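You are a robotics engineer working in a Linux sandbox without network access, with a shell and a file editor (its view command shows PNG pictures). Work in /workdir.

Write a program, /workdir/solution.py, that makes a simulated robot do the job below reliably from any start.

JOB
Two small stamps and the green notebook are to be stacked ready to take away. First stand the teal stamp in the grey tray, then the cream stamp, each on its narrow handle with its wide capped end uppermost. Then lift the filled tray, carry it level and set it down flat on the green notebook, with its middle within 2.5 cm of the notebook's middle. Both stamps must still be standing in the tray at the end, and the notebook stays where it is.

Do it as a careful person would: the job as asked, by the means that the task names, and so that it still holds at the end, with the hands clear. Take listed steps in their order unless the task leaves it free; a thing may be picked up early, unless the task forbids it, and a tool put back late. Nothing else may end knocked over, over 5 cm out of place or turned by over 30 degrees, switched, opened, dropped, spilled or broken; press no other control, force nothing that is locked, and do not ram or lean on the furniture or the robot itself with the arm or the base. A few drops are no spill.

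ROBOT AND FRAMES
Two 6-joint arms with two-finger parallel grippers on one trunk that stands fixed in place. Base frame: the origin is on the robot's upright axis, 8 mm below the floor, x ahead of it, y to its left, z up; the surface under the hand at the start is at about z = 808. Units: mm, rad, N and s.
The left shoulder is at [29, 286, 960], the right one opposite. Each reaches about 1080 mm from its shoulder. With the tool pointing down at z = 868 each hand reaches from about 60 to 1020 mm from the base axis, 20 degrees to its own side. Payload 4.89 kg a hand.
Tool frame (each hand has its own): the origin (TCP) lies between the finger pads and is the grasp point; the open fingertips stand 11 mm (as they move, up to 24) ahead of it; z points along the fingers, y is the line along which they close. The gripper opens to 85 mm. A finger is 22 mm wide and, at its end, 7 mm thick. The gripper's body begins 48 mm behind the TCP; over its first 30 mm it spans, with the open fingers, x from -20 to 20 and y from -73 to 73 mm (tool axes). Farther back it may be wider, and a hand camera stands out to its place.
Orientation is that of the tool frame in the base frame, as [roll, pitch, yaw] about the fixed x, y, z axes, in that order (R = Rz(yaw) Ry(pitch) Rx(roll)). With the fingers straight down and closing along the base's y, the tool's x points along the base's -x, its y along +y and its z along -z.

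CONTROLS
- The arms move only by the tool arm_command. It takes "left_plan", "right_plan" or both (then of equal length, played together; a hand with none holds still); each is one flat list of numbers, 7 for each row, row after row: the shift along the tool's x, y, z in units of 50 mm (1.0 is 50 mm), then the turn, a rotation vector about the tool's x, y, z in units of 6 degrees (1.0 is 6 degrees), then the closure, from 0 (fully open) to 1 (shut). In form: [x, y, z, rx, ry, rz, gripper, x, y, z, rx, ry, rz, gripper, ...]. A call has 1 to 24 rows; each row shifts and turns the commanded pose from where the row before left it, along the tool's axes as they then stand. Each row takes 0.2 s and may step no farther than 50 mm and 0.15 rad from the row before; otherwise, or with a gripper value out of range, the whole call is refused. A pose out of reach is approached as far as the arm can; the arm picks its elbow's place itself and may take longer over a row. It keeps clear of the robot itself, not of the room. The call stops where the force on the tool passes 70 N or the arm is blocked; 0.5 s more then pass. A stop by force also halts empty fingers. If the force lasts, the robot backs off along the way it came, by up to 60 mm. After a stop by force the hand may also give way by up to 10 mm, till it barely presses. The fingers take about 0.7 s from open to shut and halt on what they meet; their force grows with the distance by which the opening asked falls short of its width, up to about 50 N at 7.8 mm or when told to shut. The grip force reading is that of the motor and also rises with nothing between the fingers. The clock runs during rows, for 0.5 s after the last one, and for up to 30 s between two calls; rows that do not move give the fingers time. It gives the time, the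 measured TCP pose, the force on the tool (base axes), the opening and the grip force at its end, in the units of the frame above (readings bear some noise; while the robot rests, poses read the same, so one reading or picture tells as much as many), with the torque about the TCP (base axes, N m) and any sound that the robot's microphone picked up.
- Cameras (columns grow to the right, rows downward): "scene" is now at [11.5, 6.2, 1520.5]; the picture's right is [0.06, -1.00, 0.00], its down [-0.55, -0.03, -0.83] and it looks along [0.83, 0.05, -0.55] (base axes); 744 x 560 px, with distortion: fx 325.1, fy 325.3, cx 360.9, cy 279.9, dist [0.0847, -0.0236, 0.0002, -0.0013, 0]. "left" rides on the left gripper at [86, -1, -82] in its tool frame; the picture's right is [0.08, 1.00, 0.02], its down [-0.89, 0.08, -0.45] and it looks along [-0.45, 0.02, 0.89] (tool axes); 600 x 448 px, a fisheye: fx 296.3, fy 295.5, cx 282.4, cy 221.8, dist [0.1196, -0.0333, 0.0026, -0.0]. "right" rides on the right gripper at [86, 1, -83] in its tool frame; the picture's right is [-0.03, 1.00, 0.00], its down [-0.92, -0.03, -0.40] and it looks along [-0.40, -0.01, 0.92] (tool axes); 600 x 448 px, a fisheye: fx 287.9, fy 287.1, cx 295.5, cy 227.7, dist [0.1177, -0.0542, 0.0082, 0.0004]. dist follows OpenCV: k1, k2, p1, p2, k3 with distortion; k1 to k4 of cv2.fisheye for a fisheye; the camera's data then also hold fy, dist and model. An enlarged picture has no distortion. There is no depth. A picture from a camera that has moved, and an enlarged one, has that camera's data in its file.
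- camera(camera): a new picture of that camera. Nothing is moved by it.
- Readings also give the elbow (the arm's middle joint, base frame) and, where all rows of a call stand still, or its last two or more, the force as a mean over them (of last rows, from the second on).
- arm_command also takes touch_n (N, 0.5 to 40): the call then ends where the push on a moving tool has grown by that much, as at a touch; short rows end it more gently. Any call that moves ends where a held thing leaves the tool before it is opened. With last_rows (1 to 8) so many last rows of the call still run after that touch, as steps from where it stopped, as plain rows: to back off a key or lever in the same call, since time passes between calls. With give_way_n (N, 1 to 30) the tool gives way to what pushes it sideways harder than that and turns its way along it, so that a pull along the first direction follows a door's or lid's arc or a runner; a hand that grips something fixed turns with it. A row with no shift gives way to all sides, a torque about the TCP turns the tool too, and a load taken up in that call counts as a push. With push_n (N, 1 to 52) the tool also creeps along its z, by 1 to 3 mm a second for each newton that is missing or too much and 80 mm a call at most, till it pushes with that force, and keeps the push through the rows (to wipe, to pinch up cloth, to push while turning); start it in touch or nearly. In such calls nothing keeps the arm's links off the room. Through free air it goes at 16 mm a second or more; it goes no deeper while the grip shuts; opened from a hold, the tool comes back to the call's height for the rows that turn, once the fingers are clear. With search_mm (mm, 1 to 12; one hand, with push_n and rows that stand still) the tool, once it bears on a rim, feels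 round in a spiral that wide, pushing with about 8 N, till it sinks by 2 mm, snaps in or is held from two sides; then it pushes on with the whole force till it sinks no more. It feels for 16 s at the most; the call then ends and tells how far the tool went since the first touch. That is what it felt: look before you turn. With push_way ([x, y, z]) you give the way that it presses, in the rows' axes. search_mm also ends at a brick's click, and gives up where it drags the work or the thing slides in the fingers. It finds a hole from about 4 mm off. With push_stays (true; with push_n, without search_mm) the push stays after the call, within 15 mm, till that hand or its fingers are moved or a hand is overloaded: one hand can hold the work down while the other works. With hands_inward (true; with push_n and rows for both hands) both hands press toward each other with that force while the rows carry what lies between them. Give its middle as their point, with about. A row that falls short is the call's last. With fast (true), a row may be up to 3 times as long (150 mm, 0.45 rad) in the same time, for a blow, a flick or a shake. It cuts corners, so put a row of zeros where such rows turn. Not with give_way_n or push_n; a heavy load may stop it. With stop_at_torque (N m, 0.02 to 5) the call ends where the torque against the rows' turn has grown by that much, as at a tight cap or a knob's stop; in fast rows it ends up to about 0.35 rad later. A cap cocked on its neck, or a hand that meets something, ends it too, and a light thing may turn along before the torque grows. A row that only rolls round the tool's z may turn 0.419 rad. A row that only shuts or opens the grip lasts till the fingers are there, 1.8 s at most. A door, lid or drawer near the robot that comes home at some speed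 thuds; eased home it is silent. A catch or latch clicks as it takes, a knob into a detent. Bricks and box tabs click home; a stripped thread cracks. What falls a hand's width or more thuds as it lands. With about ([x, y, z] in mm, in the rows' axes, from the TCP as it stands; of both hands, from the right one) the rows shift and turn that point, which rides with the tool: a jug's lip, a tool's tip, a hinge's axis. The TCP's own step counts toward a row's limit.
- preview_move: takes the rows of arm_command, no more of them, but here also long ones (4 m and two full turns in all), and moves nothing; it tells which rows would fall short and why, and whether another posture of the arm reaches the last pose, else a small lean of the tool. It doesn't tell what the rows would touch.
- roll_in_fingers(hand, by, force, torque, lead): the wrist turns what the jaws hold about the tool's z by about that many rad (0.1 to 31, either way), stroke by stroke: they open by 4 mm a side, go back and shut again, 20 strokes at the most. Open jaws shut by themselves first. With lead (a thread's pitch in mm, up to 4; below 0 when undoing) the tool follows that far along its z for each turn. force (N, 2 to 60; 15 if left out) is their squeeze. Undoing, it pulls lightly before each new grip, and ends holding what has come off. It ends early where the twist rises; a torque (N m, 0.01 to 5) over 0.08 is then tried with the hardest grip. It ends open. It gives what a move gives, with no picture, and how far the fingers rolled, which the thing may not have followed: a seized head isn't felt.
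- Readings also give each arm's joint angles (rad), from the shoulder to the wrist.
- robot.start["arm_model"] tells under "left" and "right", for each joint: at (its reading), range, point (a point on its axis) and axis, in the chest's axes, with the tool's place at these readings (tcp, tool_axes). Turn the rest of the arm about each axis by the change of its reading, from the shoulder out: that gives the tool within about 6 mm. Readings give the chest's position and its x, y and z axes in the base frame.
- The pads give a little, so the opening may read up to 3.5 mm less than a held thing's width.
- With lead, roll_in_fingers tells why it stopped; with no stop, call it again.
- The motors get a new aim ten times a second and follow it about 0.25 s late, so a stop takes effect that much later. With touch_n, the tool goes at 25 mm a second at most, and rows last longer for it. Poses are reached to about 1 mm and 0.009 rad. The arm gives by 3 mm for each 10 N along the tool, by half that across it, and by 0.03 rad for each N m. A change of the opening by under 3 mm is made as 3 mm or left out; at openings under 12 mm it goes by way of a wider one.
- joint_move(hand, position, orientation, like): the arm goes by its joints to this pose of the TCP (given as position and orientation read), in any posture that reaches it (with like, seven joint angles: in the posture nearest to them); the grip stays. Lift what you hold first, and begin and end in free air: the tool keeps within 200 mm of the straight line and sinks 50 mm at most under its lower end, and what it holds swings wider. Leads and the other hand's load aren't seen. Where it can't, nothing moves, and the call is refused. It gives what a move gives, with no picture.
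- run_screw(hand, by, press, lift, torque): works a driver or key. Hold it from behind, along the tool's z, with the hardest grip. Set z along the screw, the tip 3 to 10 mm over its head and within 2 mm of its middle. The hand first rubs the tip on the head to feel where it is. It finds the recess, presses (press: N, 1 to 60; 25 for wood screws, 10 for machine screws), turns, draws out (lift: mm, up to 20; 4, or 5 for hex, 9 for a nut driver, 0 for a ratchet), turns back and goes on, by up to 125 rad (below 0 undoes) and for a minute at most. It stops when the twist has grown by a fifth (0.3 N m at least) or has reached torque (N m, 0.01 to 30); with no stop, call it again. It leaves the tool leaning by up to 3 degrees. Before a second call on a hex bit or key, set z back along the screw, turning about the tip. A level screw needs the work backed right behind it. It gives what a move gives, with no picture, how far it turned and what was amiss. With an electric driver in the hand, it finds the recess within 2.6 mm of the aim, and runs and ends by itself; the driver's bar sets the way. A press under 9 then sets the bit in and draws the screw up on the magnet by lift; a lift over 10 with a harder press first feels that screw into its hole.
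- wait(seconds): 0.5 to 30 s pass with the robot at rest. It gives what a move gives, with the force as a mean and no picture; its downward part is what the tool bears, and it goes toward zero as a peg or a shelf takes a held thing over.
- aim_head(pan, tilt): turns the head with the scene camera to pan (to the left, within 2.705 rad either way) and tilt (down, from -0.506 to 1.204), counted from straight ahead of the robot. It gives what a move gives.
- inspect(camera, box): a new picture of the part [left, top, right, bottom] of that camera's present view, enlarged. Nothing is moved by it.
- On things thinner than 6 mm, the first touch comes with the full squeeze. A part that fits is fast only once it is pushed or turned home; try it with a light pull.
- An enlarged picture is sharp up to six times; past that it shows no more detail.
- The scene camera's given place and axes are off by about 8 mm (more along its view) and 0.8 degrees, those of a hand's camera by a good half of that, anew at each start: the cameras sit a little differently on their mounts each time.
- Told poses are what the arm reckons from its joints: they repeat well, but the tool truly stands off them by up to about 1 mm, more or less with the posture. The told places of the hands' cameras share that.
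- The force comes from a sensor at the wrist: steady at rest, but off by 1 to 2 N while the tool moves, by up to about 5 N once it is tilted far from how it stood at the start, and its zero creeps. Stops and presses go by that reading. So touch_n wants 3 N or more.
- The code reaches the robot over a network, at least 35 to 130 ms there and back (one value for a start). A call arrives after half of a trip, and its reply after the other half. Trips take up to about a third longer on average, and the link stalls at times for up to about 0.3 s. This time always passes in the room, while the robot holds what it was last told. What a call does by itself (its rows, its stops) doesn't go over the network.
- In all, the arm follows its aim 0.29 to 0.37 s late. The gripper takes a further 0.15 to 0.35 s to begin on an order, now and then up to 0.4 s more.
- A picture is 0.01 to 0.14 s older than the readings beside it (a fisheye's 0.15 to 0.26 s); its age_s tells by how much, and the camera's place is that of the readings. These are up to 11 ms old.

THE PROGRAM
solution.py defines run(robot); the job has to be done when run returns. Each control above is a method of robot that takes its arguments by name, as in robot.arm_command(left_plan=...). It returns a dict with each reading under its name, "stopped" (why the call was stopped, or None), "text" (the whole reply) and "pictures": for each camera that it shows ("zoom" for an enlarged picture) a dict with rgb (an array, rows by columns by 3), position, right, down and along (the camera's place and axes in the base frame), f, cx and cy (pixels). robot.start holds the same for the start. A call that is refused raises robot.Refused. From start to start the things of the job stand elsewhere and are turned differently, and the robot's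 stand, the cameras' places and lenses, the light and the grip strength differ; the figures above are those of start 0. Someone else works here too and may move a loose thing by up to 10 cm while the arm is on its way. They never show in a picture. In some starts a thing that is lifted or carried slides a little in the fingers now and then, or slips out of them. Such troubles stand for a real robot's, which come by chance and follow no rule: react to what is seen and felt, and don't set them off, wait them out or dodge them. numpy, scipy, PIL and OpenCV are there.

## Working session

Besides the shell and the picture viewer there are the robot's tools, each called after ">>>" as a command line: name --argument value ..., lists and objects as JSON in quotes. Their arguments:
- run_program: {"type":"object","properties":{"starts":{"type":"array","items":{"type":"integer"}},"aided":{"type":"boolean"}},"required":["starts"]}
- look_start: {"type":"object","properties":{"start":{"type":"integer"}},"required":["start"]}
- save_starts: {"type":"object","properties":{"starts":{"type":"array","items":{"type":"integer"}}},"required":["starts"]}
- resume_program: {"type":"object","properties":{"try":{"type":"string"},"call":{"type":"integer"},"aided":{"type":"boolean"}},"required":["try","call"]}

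Start 0 reads:
time_s: 0.0
left_position: [532.9, 173.1, 1069.6]
left_orientation: [-3.141, 0.0, 3.141]
left_contact_force: [0.0, 0.0, 0.0]
left_ft_torque: [0.0, 0.0, 0.0]
left_grip_width: 85.3
left_finger_force: 0.0
left_joint angles: [0.227, 0.073, 0.0, 1.682, 1.756, 1.571, 0.227]
left_elbow: [88.9, 406.1, 1384.0]
right_position: [585.7, -314.0, 1118.7]
right_orientation: [3.14, 0.0, 3.141]
right_contact_force: [0.0, 0.0, 0.0]
right_ft_torque: [0.0, 0.0, 0.0]
right_grip_width: 85.3
right_finger_force: 0.0
right_joint angles: [-0.054, 0.066, 0.0, 1.564, 1.63, 1.569, -0.054]
right_elbow: [87.9, -414.9, 1384.2]
chest position: [0.0, -0.0, 960.0]
chest axes: [[1.0, -0.0004, 0.0], [0.0004, 1.0, 0.0], [0.0, 0.0, 1.0]]
head pan, tilt: [0.063, 0.583]
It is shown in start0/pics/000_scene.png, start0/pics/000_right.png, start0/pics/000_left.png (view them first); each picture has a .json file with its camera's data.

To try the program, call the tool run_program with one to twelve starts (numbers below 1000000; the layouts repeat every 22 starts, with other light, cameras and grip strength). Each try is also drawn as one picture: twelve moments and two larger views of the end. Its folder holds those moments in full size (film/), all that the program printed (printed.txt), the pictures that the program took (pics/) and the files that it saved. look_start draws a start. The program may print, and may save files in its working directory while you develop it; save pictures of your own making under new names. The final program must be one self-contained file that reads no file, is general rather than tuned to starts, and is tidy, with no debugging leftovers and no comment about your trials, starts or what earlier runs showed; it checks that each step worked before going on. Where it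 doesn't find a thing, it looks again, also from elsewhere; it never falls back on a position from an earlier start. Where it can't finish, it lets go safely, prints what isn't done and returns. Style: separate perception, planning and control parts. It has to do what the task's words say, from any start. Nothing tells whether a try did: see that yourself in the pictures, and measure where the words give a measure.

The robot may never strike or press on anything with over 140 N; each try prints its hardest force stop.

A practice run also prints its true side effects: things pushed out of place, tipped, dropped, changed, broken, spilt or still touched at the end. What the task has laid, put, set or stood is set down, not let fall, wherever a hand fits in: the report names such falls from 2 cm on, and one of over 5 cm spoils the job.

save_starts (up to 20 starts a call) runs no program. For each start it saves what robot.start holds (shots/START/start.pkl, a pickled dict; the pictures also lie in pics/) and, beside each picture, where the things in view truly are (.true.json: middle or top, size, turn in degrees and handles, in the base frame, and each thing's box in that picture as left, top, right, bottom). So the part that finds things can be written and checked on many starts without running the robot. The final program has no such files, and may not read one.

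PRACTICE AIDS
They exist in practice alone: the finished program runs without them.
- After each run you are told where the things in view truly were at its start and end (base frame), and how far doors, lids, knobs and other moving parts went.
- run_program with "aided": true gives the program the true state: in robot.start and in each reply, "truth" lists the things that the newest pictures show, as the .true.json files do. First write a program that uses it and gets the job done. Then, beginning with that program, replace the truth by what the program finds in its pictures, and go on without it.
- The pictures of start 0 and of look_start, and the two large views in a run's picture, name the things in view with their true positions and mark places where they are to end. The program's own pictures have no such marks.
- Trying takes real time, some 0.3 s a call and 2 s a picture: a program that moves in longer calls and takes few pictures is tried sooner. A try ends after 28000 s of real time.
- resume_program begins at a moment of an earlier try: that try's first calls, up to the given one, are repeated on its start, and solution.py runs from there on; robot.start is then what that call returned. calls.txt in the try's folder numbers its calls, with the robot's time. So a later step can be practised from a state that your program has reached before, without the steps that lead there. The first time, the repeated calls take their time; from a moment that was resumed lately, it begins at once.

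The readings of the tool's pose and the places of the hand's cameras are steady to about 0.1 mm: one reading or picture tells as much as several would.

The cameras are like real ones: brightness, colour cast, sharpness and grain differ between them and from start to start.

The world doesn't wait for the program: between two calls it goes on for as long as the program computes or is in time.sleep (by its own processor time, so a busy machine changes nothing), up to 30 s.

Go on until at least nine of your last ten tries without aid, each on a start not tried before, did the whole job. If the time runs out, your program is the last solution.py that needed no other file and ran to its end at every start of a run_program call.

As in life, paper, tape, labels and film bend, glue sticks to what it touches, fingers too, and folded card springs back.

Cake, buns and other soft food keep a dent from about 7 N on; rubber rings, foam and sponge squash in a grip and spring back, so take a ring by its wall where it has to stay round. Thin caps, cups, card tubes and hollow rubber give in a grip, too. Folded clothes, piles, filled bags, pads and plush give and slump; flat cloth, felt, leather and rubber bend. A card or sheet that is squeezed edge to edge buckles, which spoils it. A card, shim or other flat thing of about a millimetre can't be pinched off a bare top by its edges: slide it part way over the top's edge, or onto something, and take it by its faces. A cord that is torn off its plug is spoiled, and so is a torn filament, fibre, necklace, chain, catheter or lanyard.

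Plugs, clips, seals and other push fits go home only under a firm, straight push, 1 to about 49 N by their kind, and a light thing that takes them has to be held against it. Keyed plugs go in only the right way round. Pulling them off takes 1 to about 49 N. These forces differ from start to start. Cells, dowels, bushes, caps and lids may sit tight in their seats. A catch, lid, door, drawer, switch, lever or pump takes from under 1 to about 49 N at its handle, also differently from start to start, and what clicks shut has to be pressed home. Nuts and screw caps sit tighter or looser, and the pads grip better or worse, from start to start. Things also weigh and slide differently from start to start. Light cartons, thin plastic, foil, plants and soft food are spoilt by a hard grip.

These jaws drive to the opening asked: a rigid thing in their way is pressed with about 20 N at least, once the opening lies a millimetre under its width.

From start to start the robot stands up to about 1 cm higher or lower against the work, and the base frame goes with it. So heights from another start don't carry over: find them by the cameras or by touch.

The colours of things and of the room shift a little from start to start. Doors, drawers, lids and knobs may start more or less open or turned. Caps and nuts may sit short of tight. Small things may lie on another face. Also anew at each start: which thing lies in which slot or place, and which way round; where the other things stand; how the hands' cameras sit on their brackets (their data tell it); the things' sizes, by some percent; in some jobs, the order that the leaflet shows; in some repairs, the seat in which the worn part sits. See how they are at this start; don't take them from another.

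```bash
cd /workdir && ls -laR . | head -50 && cat start0/pics/*.json; nproc; python3 -V; python3 -c "import cv2, scipy, numpy; print(cv2.__version__, scipy.__version__, numpy.__version__)"
```

```text
.:
total 16
drwxr-xr-x  4 agent agent 4096 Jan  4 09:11 .
drwxr-xr-x 22 root  root  4096 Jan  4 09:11 ..
drwxr-xr-x  2 agent agent 4096 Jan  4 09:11 pics
drwxr-xr-x  3 agent agent 4096 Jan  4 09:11 start0

./pics:
total 8
drwxr-xr-x 2 agent agent 4096 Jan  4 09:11 .
drwxr-xr-x 4 agent agent 4096 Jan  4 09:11 ..

./start0:
total 12
drwxr-xr-x 3 agent agent 4096 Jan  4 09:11 .
drwxr-xr-x 4 agent agent 4096 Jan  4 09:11 ..
drwxr-xr-x 2 agent agent 4096 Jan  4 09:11 pics

./start0/pics:
total 1260
drwxr-xr-x 2 agent agent   4096 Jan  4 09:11 .
drwxr-xr-x 3 agent agent   4096 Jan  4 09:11 ..
-rw-r--r-- 1 agent agent    271 Jan  1  1970 000_left.json
-rw-r--r-- 1 agent agent 392051 Jan  1  1970 000_left.png
-rw-r--r-- 1 agent agent    273 Jan  1  1970 000_right.json
-rw-r--r-- 1 agent agent 342037 Jan  1  1970 000_right.png
-rw-r--r-- 1 agent agent    270 Jan  1  1970 000_scene.json
-rw-r--r-- 1 agent agent 529492 Jan  1  1970 000_scene.png
{"position": [448.0, 172.3, 1150.2], "right": [-0.0813, 0.9964, -0.0242], "down": [0.8887, 0.0835, 0.4508], "along": [0.4512, 0.0151, -0.8923], "f": 296.3, "cx": 282.4, "cy": 221.8, "fy": 295.5, "dist": [0.1196, -0.0333, 0.0026, -0.0], "model": "fisheye", "age_s": 0.185}{"position": [500.7, -312.5, 1201.9], "right": [0.0327, 0.9995, 0.0008], "down": [0.9176, -0.0303, 0.3962], "along": [0.396, -0.0123, -0.9181], "f": 287.9, "cx": 295.5, "cy": 227.7, "fy": 287.1, "dist": [0.1177, -0.0542, 0.0082, 0.0004], "model": "fisheye", "age_s": 0.178}{"position": [11.5, 6.2, 1520.5], "right": [0.0628, -0.998, 0.0], "down": [-0.5499, -0.0346, -0.8345], "along":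 [0.8329, 0.0524, -0.551], "f": 325.1, "cx": 360.9, "cy": 279.9, "fy": 325.3, "dist": [0.0847, -0.0236, 0.0002, -0.0013, 0], "model": "radial", "age_s": 0.019}2
Python 3.13.15
4.12.0 1.16.1 2.3.5
```

View /workdir/start0/pics/000_scene.png

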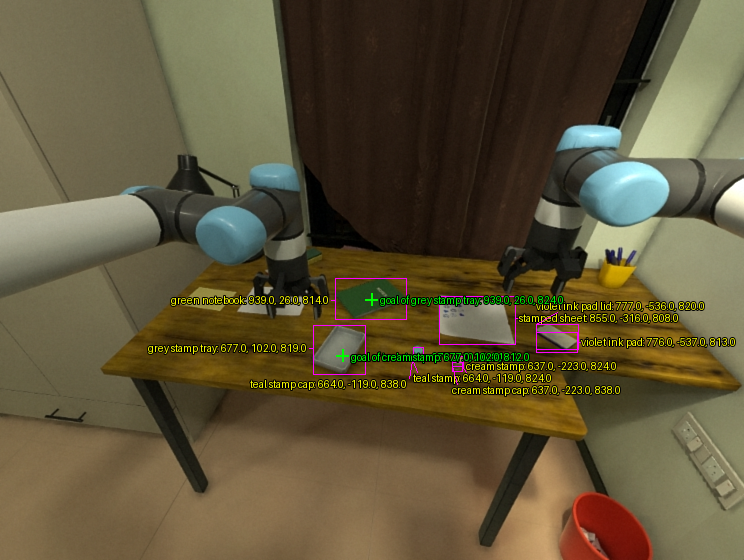

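View /workdir/start0/pics/000_right.png

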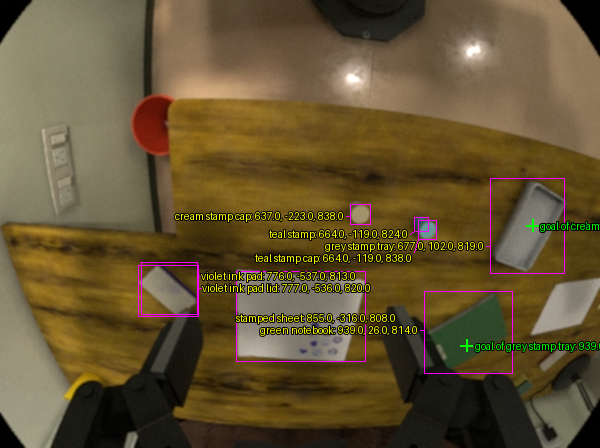

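View /workdir/start0/pics/000_left.png

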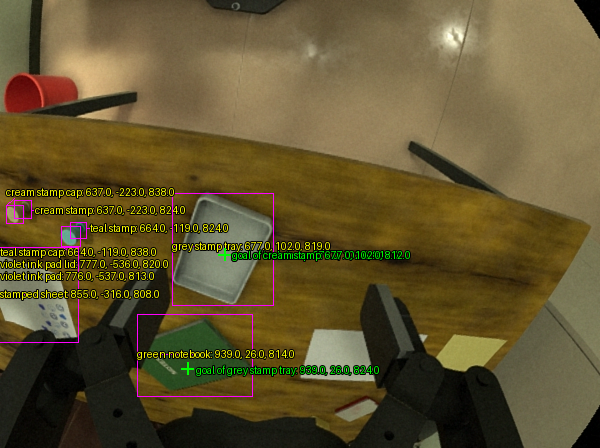

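>>> save_starts --starts '[0,1,2,3,4,5,6,7,8,9,10,11,12,13,14,15,16,17,18,19]'

```text
shots/0: start.pkl, pics/000_scene.true.json, pics/000_right.true.json, pics/000_left.true.json
shots/1: start.pkl, pics/000_scene.true.json, pics/000_right.true.json, pics/000_left.true.json
shots/2: start.pkl, pics/000_scene.true.json, pics/000_right.true.json, pics/000_left.true.json
shots/3: start.pkl, pics/000_scene.true.json, pics/000_right.true.json, pics/000_left.true.json
shots/4: start.pkl, pics/000_scene.true.json, pics/000_right.true.json, pics/000_left.true.json
shots/5: start.pkl, pics/000_scene.true.json, pics/000_right.true.json, pics/000_left.true.json
shots/6: start.pkl, pics/000_scene.true.json, pics/000_right.true.json, pics/000_left.true.json
shots/7: start.pkl, pics/000_scene.true.json, pics/000_right.true.json, pics/000_left.true.json
shots/8: start.pkl, pics/000_scene.true.json, pics/000_right.true.json, pics/000_left.true.json
shots/9: start.pkl, pics/000_scene.true.json, pics/000_right.true.json, pics/000_left.true.json
shots/10: start.pkl, pics/000_scene.true.json, pics/000_right.true.json, pics/000_left.true.json
shots/11: start.pkl, pics/000_scene.true.json, pics/000_right.true.json, pics/000_left.true.json
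shots/12: start.pkl, pics/000_scene.true.json, pics/000_right.true.json, pics/000_left.true.json
shots/13: start.pkl, pics/000_scene.true.json, pics/000_right.true.json, pics/000_left.true.json
shots/14: start.pkl, pics/000_scene.true.json, pics/000_right.true.json, pics/000_left.true.json
shots/15: start.pkl, pics/000_scene.true.json, pics/000_right.true.json, pics/000_left.true.json
shots/16: start.pkl, pics/000_scene.true.json, pics/000_right.true.json, pics/000_left.true.json
shots/17: start.pkl, pics/000_scene.true.json, pics/000_right.true.json, pics/000_left.true.json
shots/18: start.pkl, pics/000_scene.true.json, pics/000_right.true.json, pics/000_left.true.json
shots/19: start.pkl, pics/000_scene.true.json, pics/000_right.true.json, pics/000_left.true.json
```

```bash
cd /workdir && ls -R shots/0; cat shots/0/pics/000_scene.true.json; echo; python3 -c "
import pickle
d=pickle.load(open('shots/0/start.pkl','rb'))
for k,v in d.items():
    if k!='pictures': print(k,':',v)
for k,v in d['pictures'].items(): print(k,{a:(b if a!='rgb' else b.shape) for a,b in v.items()})
"
```

```text
shots/0:
pics
start.pkl

shots/0/pics:
000_left.json
000_left.png
000_left.true.json
000_right.json
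000_right.png
000_right.true.json
000_scene.json
000_scene.png
000_scene.true.json
{"time_s": 0.0, "things": [{"name": "teal stamp", "centre": [664.0, -119.0, 824.0], "size": [24.0, 24.0, 32.0], "yaw": -97.0, "tilt": 0, "foot_top_z": [808.0, 840.0], "box": [413, 354, 422, 361]}, {"name": "grey stamp tray", "top": [677.0, 102.0, 812.0], "size": [94.0, 144.0], "yaw": -110.0}, {"name": "cream stamp", "centre": [637.0, -223.0, 824.0], "size": [24.0, 24.0, 32.0], "yaw": -94.0, "tilt": 0, "foot_top_z": [808.0, 840.0], "box": [452, 362, 462, 371]}, {"name": "grey stamp tray", "centre": [677.0, 102.0, 819.0], "size": [100.0, 150.0, 22.0], "yaw": -110.0, "tilt": 0, "foot_top_z": [808.0, 830.0], "box": [313, 325, 365, 374]}, {"name": "green notebook", "centre": [939.0, 26.0, 814.0], "size": [155.0, 210.0, 13.0], "yaw": -147.0, "tilt": 0, "foot_top_z": [808.0, 821.0], "box": [335, 278, 406, 319]}, {"name": "cream stamp cap", "centre": [637.0, -223.0, 838.0], "size": [26.0, 26.0, 10.0], "yaw": -94.0, "tilt": 0, "foot_top_z": [833.0, 843.0], "box": [452, 356, 463, 366]}, {"name": "teal stamp cap", "centre": [664.0, -119.0, 838.0], "size": [26.0, 26.0, 10.0], "yaw": -97.0, "tilt": 0, "foot_top_z": [833.0, 843.0], "box": [413, 347, 423, 355]}, {"name": "stamped sheet", "centre": [855.0, -316.0, 808.0], "corners": [[968.0, -222.0, 808.0], [770.0, -199.0, 810.0], [741.0, -410.0, 808.0], [944.0, -435.0, 811.0]], "top_z": 811.0, "own_corners": [[770.0, -199.0, 810.0], [741.0, -410.0, 808.0], [944.0, -435.0, 811.0], [968.0, -222.0, 808.0]], "lies_open": 1.0, "box": [439, 296, 515, 344]}, {"name": "violet ink pad lid", "centre": [777.0, -536.0, 820.0], "handles": [[804.0, -498.0, 820.0]], "moves": "turns", "axis": [0.79, 0.61, 0.0], "pivot": [794.0, -561.0, 817.0], "now": -0.0, "shut_open":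 [0.0, 178.0], "box": [536, 324, 578, 349]}, {"name": "violet ink pad", "centre": [776.0, -537.0, 813.0], "size": [88.0, 57.0, 10.0], "yaw": -142.0, "tilt": 0, "foot_top_z": [808.0, 818.0], "box": [536, 332, 577, 352]}]}
stopped : None
text : time_s: 0.0
left_position: [532.9, 173.1, 1069.6]
left_orientation: [-3.141, 0.0, 3.141]
left_contact_force: [0.0, 0.0, 0.0]
left_ft_torque: [0.0, 0.0, 0.0]
left_grip_width: 85.3
left_finger_force: 0.0
left_joint angles: [0.227, 0.073, 0.0, 1.682, 1.756, 1.571, 0.227]
left_elbow: [88.9, 406.1, 1384.0]
right_position: [585.7, -314.0, 1118.7]
right_orientation: [3.14, 0.0, 3.141]
right_contact_force: [0.0, 0.0, 0.0]
right_ft_torque: [0.0, 0.0, 0.0]
right_grip_width: 85.3
right_finger_force: 0.0
right_joint angles: [-0.054, 0.066, 0.0, 1.564, 1.63, 1.569, -0.054]
right_elbow: [87.9, -414.9, 1384.2]
chest position: [0.0, -0.0, 960.0]
chest axes: [[1.0, -0.0004, 0.0], [0.0004, 1.0, 0.0], [0.0, 0.0, 1.0]]
head pan, tilt: [0.063, 0.583]
time_s : 0.0
left_position : [532.9, 173.1, 1069.6]
left_orientation : [-3.141, 0.0, 3.141]
left_contact_force : [0.0, 0.0, 0.0]
left_ft_torque : [0.0, 0.0, 0.0]
left_grip_width : 85.3
left_finger_force : 0.0
left_joint angles : [0.227, 0.073, 0.0, 1.682, 1.756, 1.571, 0.227]
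left_elbow : [88.9, 406.1, 1384.0]
right_position : [585.7, -314.0, 1118.7]
right_orientation : [3.14, 0.0, 3.141]
right_contact_force : [0.0, 0.0, 0.0]
right_ft_torque : [0.0, 0.0, 0.0]
right_grip_width : 85.3
right_finger_force : 0.0
right_joint angles : [-0.054, 0.066, 0.0, 1.564, 1.63, 1.569, -0.054]
right_elbow : [87.9, -414.9, 1384.2]
chest position : [0.0, -0.0, 960.0]
chest axes : [[1.0, -0.0004, 0.0], [0.0004, 1.0, 0.0], [0.0, 0.0, 1.0]]
head pan, tilt : [0.063, 0.583]
arm_model : {'left': {'at': [0.22672, 0.07295, 0.0, 1.68302, 1.75615, 1.57027, 0.22654], 'range': [[-2.96706, 2.96706], [-1.65806, 1.95477], [0.0, 0.0], [0.03491, 2.86234], [-1.15192, 4.76475], [-2.96706, 2.96706], [-3.05433, 3.05433]], 'point': [[60.0, 420.0, 0.0], [29.0, 285.5, 0.0], [29.0, 285.5, 0.0], [88.6, 406.2, 423.9], [464.1, 319.6, 351.7], [435.5, 195.9, 351.7], [533.0, 173.3, 251.7]], 'axis': [[0.0, 0.0, -1.0], [0.2248, 0.9744, 0.0], [0.0, 0.0, 0.0], [0.2248, 0.9744, 0.0], [-0.2248, -0.9744, 0.0], [0.9744, -0.2248, 0.0001], [0.0001, 0.0005, 1.0]], 'slides': [False, False, False, False, False, False, False], 'tcp': [533.0, 173.3, 109.6], 'tool_axes': [[-1.0, 0.0002, 0.0001], [0.0002, 1.0, -0.0005], [-0.0001, -0.0005, -1.0]]}, 'right': {'at': [-0.05358, 0.06632, 0.0, 1.56382, 1.62944, 1.56975, -0.05376], 'range': [[-2.96706, 2.96706], [-1.65806, 1.95477], [0.0, 0.0], [0.03491, 2.86234], [-1.15192, 4.76475], [-2.96706, 2.96706], [-3.05433, 3.05433]], 'point': [[60.0, -420.0, 0.0], [67.4, -282.2, 0.0], [67.4, -282.2, 0.0], [88.5, -414.5, 424.1], [479.3, -435.5, 400.8], [486.1, -308.7, 400.8], [585.8, -313.9, 300.7]], 'axis': [[0.0, 0.0, 1.0], [0.0536, 0.9986, 0.0], [0.0, 0.0, 0.0], [0.0536, 0.9986, 0.0], [-0.0536, -0.9986, 0.0], [-0.9986, 0.0536, 0.0008], [-0.0007, 0.0011, -1.0]], 'slides':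 [False, False, False, False, False, False, False], 'tcp': [585.7, -313.8, 158.7], 'tool_axes': [[-1.0, -0.0001, 0.0007], [-0.0001, 1.0, 0.0011], [-0.0007, 0.0011, -1.0]]}}
scene {'position': array([  11.5,    6.2, 1520.5]), 'right': array([ 0.0628, -0.998 ,  0.    ]), 'down': array([-0.5499, -0.0346, -0.8345]), 'along': array([ 0.8329,  0.0524, -0.551 ]), 'f': 325.1, 'cx': 360.9, 'cy': 279.9, 'fy': 325.3, 'dist': array([ 0.0847, -0.0236,  0.0002, -0.0013,  0.    ]), 'model': 'radial', 'age_s': 0.019, 'rgb': (560, 744, 3)}
right {'position': array([ 500.7, -312.5, 1201.9]), 'right': array([3.270e-02, 9.995e-01, 8.000e-04]), 'down': array([ 0.9176, -0.0303,  0.3962]), 'along': array([ 0.396 , -0.0123, -0.9181]), 'f': 287.9, 'cx': 295.5, 'cy': 227.7, 'fy': 287.1, 'dist': array([ 0.1177, -0.0542,  0.0082,  0.0004]), 'model': 'fisheye', 'age_s': 0.178, 'rgb': (448, 600, 3)}
left {'position': array([ 448. ,  172.3, 1150.2]), 'right': array([-0.0813,  0.9964, -0.0242]), 'down': array([0.8887, 0.0835, 0.4508]), 'along': array([ 0.4512,  0.0151, -0.8923]), 'f': 296.3, 'cx': 282.4, 'cy': 221.8, 'fy': 295.5, 'dist': array([ 0.1196, -0.0333,  0.0026, -0.    ]), 'model': 'fisheye', 'age_s': 0.185, 'rgb': (448, 600, 3)}
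```

>>> save_starts --starts '[20,21,22,23,24,25,26,27,28,29,30,31,32,33,34,35,36,37,38,39]'

```text
shots/20: start.pkl, pics/000_scene.true.json, pics/000_right.true.json, pics/000_left.true.json
shots/21: start.pkl, pics/000_scene.true.json, pics/000_right.true.json, pics/000_left.true.json
shots/22: start.pkl, pics/000_scene.true.json, pics/000_right.true.json, pics/000_left.true.json
shots/23: start.pkl, pics/000_scene.true.json, pics/000_right.true.json, pics/000_left.true.json
shots/24: start.pkl, pics/000_scene.true.json, pics/000_right.true.json, pics/000_left.true.json
shots/25: start.pkl, pics/000_scene.true.json, pics/000_right.true.json, pics/000_left.true.json
shots/26: start.pkl, pics/000_scene.true.json, pics/000_right.true.json, pics/000_left.true.json
shots/27: start.pkl, pics/000_scene.true.json, pics/000_right.true.json, pics/000_left.true.json
shots/28: start.pkl, pics/000_scene.true.json, pics/000_right.true.json, pics/000_left.true.json
shots/29: start.pkl, pics/000_scene.true.json, pics/000_right.true.json, pics/000_left.true.json
shots/30: start.pkl, pics/000_scene.true.json, pics/000_right.true.json, pics/000_left.true.json
shots/31: start.pkl, pics/000_scene.true.json, pics/000_right.true.json, pics/000_left.true.json
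shots/32: start.pkl, pics/000_scene.true.json, pics/000_right.true.json, pics/000_left.true.json
shots/33: start.pkl, pics/000_scene.true.json, pics/000_right.true.json, pics/000_left.true.json
shots/34: start.pkl, pics/000_scene.true.json, pics/000_right.true.json, pics/000_left.true.json
shots/35: start.pkl, pics/000_scene.true.json, pics/000_right.true.json, pics/000_left.true.json
shots/36: start.pkl, pics/000_scene.true.json, pics/000_right.true.json, pics/000_left.true.json
shots/37: start.pkl, pics/000_scene.true.json, pics/000_right.true.json, pics/000_left.true.json
shots/38: start.pkl, pics/000_scene.true.json, pics/000_right.true.json, pics/000_left.true.json
shots/39: start.pkl, pics/000_scene.true.json, pics/000_right.true.json, pics/000_left.true.json
```

```bash
cd /workdir && cat > summ.py <<'E'
import pickle, json, sys
for s in range(40):
    d=pickle.load(open(f'shots/{s}/start.pkl','rb'))
    th={}
    for c in ['scene','left','right']:
        for t in json.load(open(f'shots/{s}/pics/000_{c}.true.json'))['things']:
            if 'centre' in t: th[t['name']]=t
    print(s,'L',d['left_position'],'R',d['right_position'], d['head pan, tilt'], d['chest axes'][0])
    for n,t in sorted(th.items()):
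        print('    ',n,t['centre'],t.get('size'),t.get('yaw'),t.get('tilt'),t.get('foot_top_z'))
E
python3 summ.py | head -130
```

```text
0 L [532.9, 173.1, 1069.6] R [585.7, -314.0, 1118.7] [0.063, 0.583] [1.0, -0.0004, 0.0]
     cream stamp [637.0, -223.0, 824.0] [24.0, 24.0, 32.0] -94.0 0 [808.0, 840.0]
     cream stamp cap [637.0, -223.0, 838.0] [26.0, 26.0, 10.0] -94.0 0 [833.0, 843.0]
     green notebook [939.0, 26.0, 814.0] [155.0, 210.0, 13.0] -147.0 0 [808.0, 821.0]
     grey stamp tray [677.0, 102.0, 819.0] [100.0, 150.0, 22.0] -110.0 0 [808.0, 830.0]
     stamped sheet [855.0, -316.0, 808.0] None None None None
     teal stamp [664.0, -119.0, 824.0] [24.0, 24.0, 32.0] -97.0 0 [808.0, 840.0]
     teal stamp cap [664.0, -119.0, 838.0] [26.0, 26.0, 10.0] -97.0 0 [833.0, 843.0]
     violet ink pad [776.0, -537.0, 813.0] [88.0, 57.0, 10.0] -142.0 0 [808.0, 818.0]
     violet ink pad lid [777.0, -536.0, 820.0] None None None None
1 L [515.5, 220.2, 1032.5] R [499.5, -254.5, 1119.5] [-0.044, 0.661] [1.0, 0.0001, 0.0]
     blank white sheet [852.0, 398.0, 807.0] None None None None
     cream stamp [600.0, -174.0, 822.0] [24.0, 24.0, 32.0] -116.0 0 [806.0, 838.0]
     cream stamp cap [600.0, -174.0, 836.0] [26.0, 26.0, 10.0] -116.0 0 [831.0, 842.0]
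     green notebook [1005.0, 40.0, 813.0] [155.0, 210.0, 13.0] -105.0 0 [806.0, 819.0]
     grey stamp tray [802.0, 132.0, 817.0] [100.0, 150.0, 22.0] -82.0 0 [806.0, 828.0]
     stamped sheet [792.0, -273.0, 807.0] None None None None
     teal stamp [599.0, -83.0, 822.0] [24.0, 24.0, 32.0] -85.0 0 [806.0, 838.0]
     teal stamp cap [599.0, -83.0, 836.0] [26.0, 26.0, 10.0] -85.0 0 [831.0, 842.0]
2 L [593.1, 214.6, 1054.2] R [534.2, -172.5, 1057.2] [0.281, 0.764] [1.0, 0.0, 0.0]
     blank white sheet [776.0, 479.0, 795.0] None None None None
     cream stamp [628.0, -125.0, 810.0] [24.0, 24.0, 32.0] -74.0 0 [794.0, 826.0]
     cream stamp cap [628.0, -125.0, 824.0] [26.0, 26.0, 10.0] -74.0 0 [819.0, 829.0]
     green notebook [909.0, 36.0, 801.0] [155.0, 210.0, 13.0] 112.0 0 [794.0, 807.0]
     grey stamp tray [532.0, 245.0, 805.0] [100.0, 150.0, 22.0] -81.0 0 [794.0, 816.0]
     stamped sheet [846.0, -191.0, 795.0] None None None None
     teal stamp [624.0, -47.0, 810.0] [24.0, 24.0, 32.0] -102.0 0 [794.0, 826.0]
     teal stamp cap [624.0, -47.0, 824.0] [26.0, 26.0, 10.0] -102.0 0 [819.0, 829.0]
3 L [530.4, 180.4, 1059.0] R [536.5, -161.8, 1016.4] [-0.003, 0.527] [1.0, 0.0, 0.0]
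     cream stamp [683.0, -154.0, 817.0] [24.0, 24.0, 32.0] -94.0 0 [801.0, 833.0]
     cream stamp cap [683.0, -154.0, 831.0] [26.0, 26.0, 10.0] -94.0 0 [825.0, 836.0]
     green notebook [1050.0, 72.0, 807.0] [155.0, 210.0, 13.0] -21.0 0 [801.0, 814.0]
     grey stamp tray [731.0, 171.0, 812.0] [100.0, 150.0, 22.0] -70.0 0 [801.0, 823.0]
     stamped sheet [886.0, -214.0, 801.0] None None None None
     teal stamp [666.0, -43.0, 817.0] [24.0, 24.0, 32.0] -83.0 0 [801.0, 833.0]
     teal stamp cap [666.0, -43.0, 831.0] [26.0, 26.0, 10.0] -83.0 0 [825.0, 836.0]
4 L [539.6, 292.5, 1103.7] R [524.0, -197.9, 1085.3] [0.052, 0.901] [1.0, 0.0, 0.0]
     cream stamp [673.0, -121.0, 813.0] [24.0, 24.0, 32.0] -70.0 0 [797.0, 829.0]
     cream stamp cap [673.0, -121.0, 827.0] [26.0, 26.0, 10.0] -70.0 0 [822.0, 832.0]
     green notebook [893.0, 89.0, 803.0] [155.0, 210.0, 13.0] -13.0 0 [797.0, 810.0]
     grey stamp tray [650.0, 100.0, 808.0] [100.0, 150.0, 22.0] -95.0 0 [797.0, 819.0]
     teal stamp [649.0, -6.0, 813.0] [24.0, 24.0, 32.0] -84.0 0 [797.0, 829.0]
     teal stamp cap [649.0, -6.0, 827.0] [26.0, 26.0, 10.0] -84.0 0 [822.0, 832.0]
5 L [567.1, 257.2, 1030.3] R [625.4, -241.6, 1112.4] [0.134, 0.752] [1.0, -0.0002, 0.0]
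     blank white sheet [850.0, 500.0, 803.0] None None None None
     cream stamp [682.0, -107.0, 819.0] [24.0, 24.0, 32.0] -84.0 0 [803.0, 835.0]
     cream stamp cap [682.0, -107.0, 833.0] [26.0, 26.0, 10.0] -84.0 0 [828.0, 838.0]
     green notebook [843.0, 65.0, 809.0] [155.0, 210.0, 13.0] -73.0 0 [803.0, 816.0]
     grey stamp tray [752.0, 225.0, 814.0] [100.0, 150.0, 22.0] -99.0 0 [803.0, 825.0]
     stamped sheet [908.0, -171.0, 803.0] None None None None
     teal stamp [685.0, 4.0, 819.0] [24.0, 24.0, 32.0] -106.0 0 [803.0, 835.0]
     teal stamp cap [685.0, 4.0, 833.0] [26.0, 26.0, 10.0] -106.0 0 [828.0, 838.0]
     violet ink pad [873.0, -346.0, 808.0] [88.0, 57.0, 10.0] -140.0 0 [803.0, 813.0]
     violet ink pad lid [874.0, -346.0, 815.0] None None None None
6 L [634.8, 276.3, 1006.9] R [533.2, -172.5, 1077.2] [0.178, 0.696] [1.0, -0.0005, 0.0]
     blank white sheet [776.0, 496.0, 794.0] None None None None
     cream stamp [629.0, -125.0, 809.0] [24.0, 24.0, 32.0] -103.0 0 [793.0, 825.0]
     cream stamp cap [629.0, -125.0, 823.0] [26.0, 26.0, 10.0] -103.0 0 [818.0, 828.0]
     green notebook [987.0, 163.0, 800.0] [155.0, 210.0, 13.0] 3.0 0 [793.0, 806.0]
     grey stamp tray [766.0, 220.0, 804.0] [100.0, 150.0, 22.0] -69.0 0 [793.0, 815.0]
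     red ink pad [936.0, 465.0, 798.0] [88.0, 57.0, 10.0] -79.0 0 [793.0, 803.0]
     red ink pad lid [935.0, 466.0, 805.0] None None None None
     stamped sheet [853.0, -173.0, 794.0] None None None None
     teal stamp [633.0, -18.0, 809.0] [24.0, 24.0, 32.0] -92.0 0 [793.0, 825.0]
     teal stamp cap [633.0, -18.0, 823.0] [26.0, 26.0, 10.0] -92.0 0 [818.0, 828.0]
7 L [517.3, 215.6, 1104.8] R [544.9, -131.9, 1084.4] [-0.098, 0.792] [1.0, 0.0, 0.0]
     cream stamp [689.0, -97.0, 814.0] [24.0, 24.0, 32.0] -94.0 0 [798.0, 830.0]
     cream stamp cap [689.0, -97.0, 828.0] [26.0, 26.0, 10.0] -94.0 0 [823.0, 833.0]
     green notebook [937.0, 108.0, 804.0] [155.0, 210.0, 13.0] 10.0 0 [798.0, 811.0]
     grey stamp tray [725.0, 222.0, 809.0] [100.0, 150.0, 22.0] -80.0 0 [798.0, 820.0]
     teal stamp [689.0, 6.0, 814.0] [24.0, 24.0, 32.0] -102.0 0 [798.0, 830.0]
     teal stamp cap [689.0, 6.0, 828.0] [26.0, 26.0, 10.0] -102.0 0 [823.0, 833.0]
8 L [515.0, 220.9, 1110.9] R [560.5, -313.1, 1121.8] [0.058, 0.691] [1.0, -0.0002, 0.0]
     cream stamp [664.0, -189.0, 818.0] [24.0, 24.0, 32.0] -89.0 0 [802.0, 834.0]
     cream stamp cap [664.0, -189.0, 832.0] [26.0, 26.0, 10.0] -89.0 0 [827.0, 838.0]
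     green notebook [787.0, 43.0, 809.0] [155.0, 210.0, 13.0] 94.0 0 [802.0, 815.0]
     grey stamp tray [584.0, 69.0, 813.0] [100.0, 150.0, 22.0] -95.0 0 [802.0, 824.0]
     teal stamp [647.0, -80.0, 818.0] [24.0, 24.0, 32.0] -74.0 0 [802.0, 834.0]
     teal stamp cap [647.0, -80.0, 832.0] [26.0, 26.0, 10.0] -74.0 0 [827.0, 838.0]
     violet ink pad [814.0, -494.0, 808.0] [88.0, 57.0, 10.0] -96.0 0 [802.0, 813.0]
     violet ink pad lid [814.0, -493.0, 814.0] None None None None
9 L [483.9, 282.8, 1073.9] R [616.5, -254.6, 1096.9] [0.295, 0.965] [1.0, -0.0001, 0.0]
     cream stamp [638.0, -165.0, 817.0] [24.0, 24.0, 32.0] -96.0 0 [801.0, 833.0]
     cream stamp cap [638.0, -165.0, 831.0] [26.0, 26.0, 10.0] -96.0 0 [826.0, 836.0]
     green notebook [885.0, 22.0, 808.0] [155.0, 210.0, 13.0] 135.0 0 [801.0, 814.0]
     grey stamp tray [636.0, 289.0, 812.0] [100.0, 150.0, 22.0] -89.0 0 [801.0, 823.0]
     stamped sheet [832.0, -256.0, 801.0] None None None None
     teal stamp [630.0, -65.0, 817.0] [24.0, 24.0, 32.0] -96.0 0 [801.0, 833.0]
     teal stamp cap [630.0, -65.0, 831.0] [26.0, 26.0, 10.0] -96.0 0 [826.0, 836.0]
     violet ink pad [837.0, -423.0, 806.0] [88.0, 57.0, 10.0] -107.0 0 [801.0, 811.0]
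     violet ink pad lid [837.0, -422.0, 813.0] None None None None
10 L [630.5, 358.1, 1081.6] R [615.3, -126.3, 1054.2] [0.351, 0.792] [1.0, 0.0002, 0.0]
     blank white sheet [834.0, 506.0, 790.0] None None None None
     cream stamp [653.0, -92.0, 806.0] [24.0, 24.0, 32.0] -95.0 0 [790.0, 822.0]
     cream stamp cap [653.0, -92.0, 820.0] [26.0, 26.0, 10.0] -95.0 0 [815.0, 825.0]
     green notebook [994.0, 208.0, 797.0] [155.0, 210.0, 13.0] 126.0 0 [790.0, 803.0]
     grey stamp tray [603.0, 240.0, 801.0] [100.0, 150.0, 22.0] -100.0 0 [790.0, 812.0]
     stamped sheet [873.0, -166.0, 790.0] None None None None
     teal stamp [656.0, 10.0, 806.0] [24.0, 24.0, 32.0] -90.0 0 [790.0, 822.0]
     teal stamp cap [656.0, 10.0, 820.0] [26.0, 26.0, 10.0] -90.0 0 [815.0, 825.0]
     violet ink pad [815.0, -414.0, 795.0] [88.0, 57.0, 10.0] -43.0 0 [790.0, 800.0]
     violet ink pad lid [814.0, -413.0, 802.0] None None None None
11 L [481.6, 285.5, 1086.1] R [541.3, -146.2, 1061.6] [0.213, 0.75] [1.0, -0.0004, 0.0]
     cream stamp [633.0, -108.0, 819.0] [24.0, 24.0, 32.0] -85.0 0 [803.0, 835.0]
     cream stamp cap [633.0, -108.0, 833.0] [26.0, 26.0, 10.0] -85.0 0 [828.0, 838.0]
     green notebook [884.0, 118.0, 810.0] [155.0, 210.0, 13.0] -164.0 0 [803.0, 816.0]
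     grey stamp tray [849.0, 298.0, 814.0] [100.0, 150.0, 22.0] -68.0 0 [803.0, 825.0]
     stamped sheet [853.0, -155.0, 804.0] None None None None
     teal stamp [627.0, 2.0, 819.0] [24.0, 24.0, 32.0] -88.0 0 [803.0, 835.0]
     teal stamp cap [627.0, 2.0, 833.0] [26.0, 26.0, 10.0] -88.0 0 [828.0, 838.0]
12 L [574.1, 258.9, 1022.0] R [513.8, -223.9, 1102.5] [-0.297, 0.988] [1.0, 0.0, 0.0]
     blank white sheet [805.0, 460.0, 800.0] None None None None
     cream stamp [609.0, -156.0, 815.0] [24.0, 24.0, 32.0] -98.0 0 [799.0, 831.0]
     cream stamp cap [609.0, -156.0, 829.0] [26.0, 26.0, 10.0] -98.0 0 [824.0, 835.0]
     green notebook [871.0, 34.0, 806.0] [155.0, 210.0, 13.0] 122.0 0 [799.0, 812.0]
     grey stamp tray [600.0, 116.0, 810.0] [100.0, 150.0, 22.0] -102.0 0 [799.0, 821.0]
     stamped sheet [825.0, -214.0, 800.0] None None None None
     teal stamp [609.0, -46.0, 815.0] [24.0, 24.0, 32.0] -77.0 0 [799.0, 831.0]
     teal stamp cap [609.0, -46.0, 829.0] [26.0, 26.0, 10.0] -77.0 0 [824.0, 835.0]
     violet ink pad [763.0, -420.0, 805.0] [88.0, 57.0, 10.0] -101.0 0 [799.0, 810.0]
     violet ink pad lid [763.0, -419.0, 811.0] None None None None
13 L [510.8, 230.7, 1073.9] R [659.0, -302.6, 1093.0] [-0.178, 0.618] [1.0, 0.0, 0.0]
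     cream stamp [611.0, -156.0, 817.0] [24.0, 24.0, 32.0] -72.0 0 [801.0, 833.0]
     cream stamp cap [611.0, -156.0, 831.0] [26.0, 26.0, 10.0] -72.0 0 [826.0, 836.0]
     green notebook [941.0, 21.0, 807.0] [155.0, 210.0, 13.0] -101.0 0 [801.0, 814.0]
     grey stamp tray [641.0, 170.0, 812.0] [100.0, 150.0, 22.0] -99.0 0 [801.0, 823.0]
     pink stamp [895.0, -483.0, 820.0] [24.0, 24.0, 32.0] -22.0 180 [804.0, 836.0]
     pink stamp cap [895.0, -483.0, 806.0] [26.0, 26.0, 10.0] -22.0 180 [801.0, 811.0]
     stamped sheet [812.0, -236.0, 801.0] None None None None
     teal stamp [601.0, -58.0, 817.0] [24.0, 24.0, 32.0] -84.0 0 [801.0, 833.0]Traceback (most recent call last):
  File "/workdir/summ.py", line 10, in <module>
    print('    ',n,t['centre'],t.get('size'),t.get('yaw'),t.get('tilt'),t.get('foot_top_z'))
    ~~~~~^^^^^^^^^^^^^^^^^^^^^^^^^^^^^^^^^^^^^^^^^^^^^^^^^^^^^^^^^^^^^^^^^^^^^^^^^^^^^^^^^^^
BrokenPipeError: [Errno 32] Broken pipe
```

```bash
cd /workdir && mkdir -p my && python3 -c "
from PIL import Image
import numpy as np
for k in range(2):
    ims=[np.array(Image.open(f'shots/{s}/pics/000_scene.png').convert('RGB'))[180:480,80:720] for s in range(k*12,k*12+12)]
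    Image.fromarray(np.vstack([np.hstack(ims[i:i+3]) for i in range(0,12,3)])).save(f'my/sc{k}.png')
"
```

```text
(no output)
```

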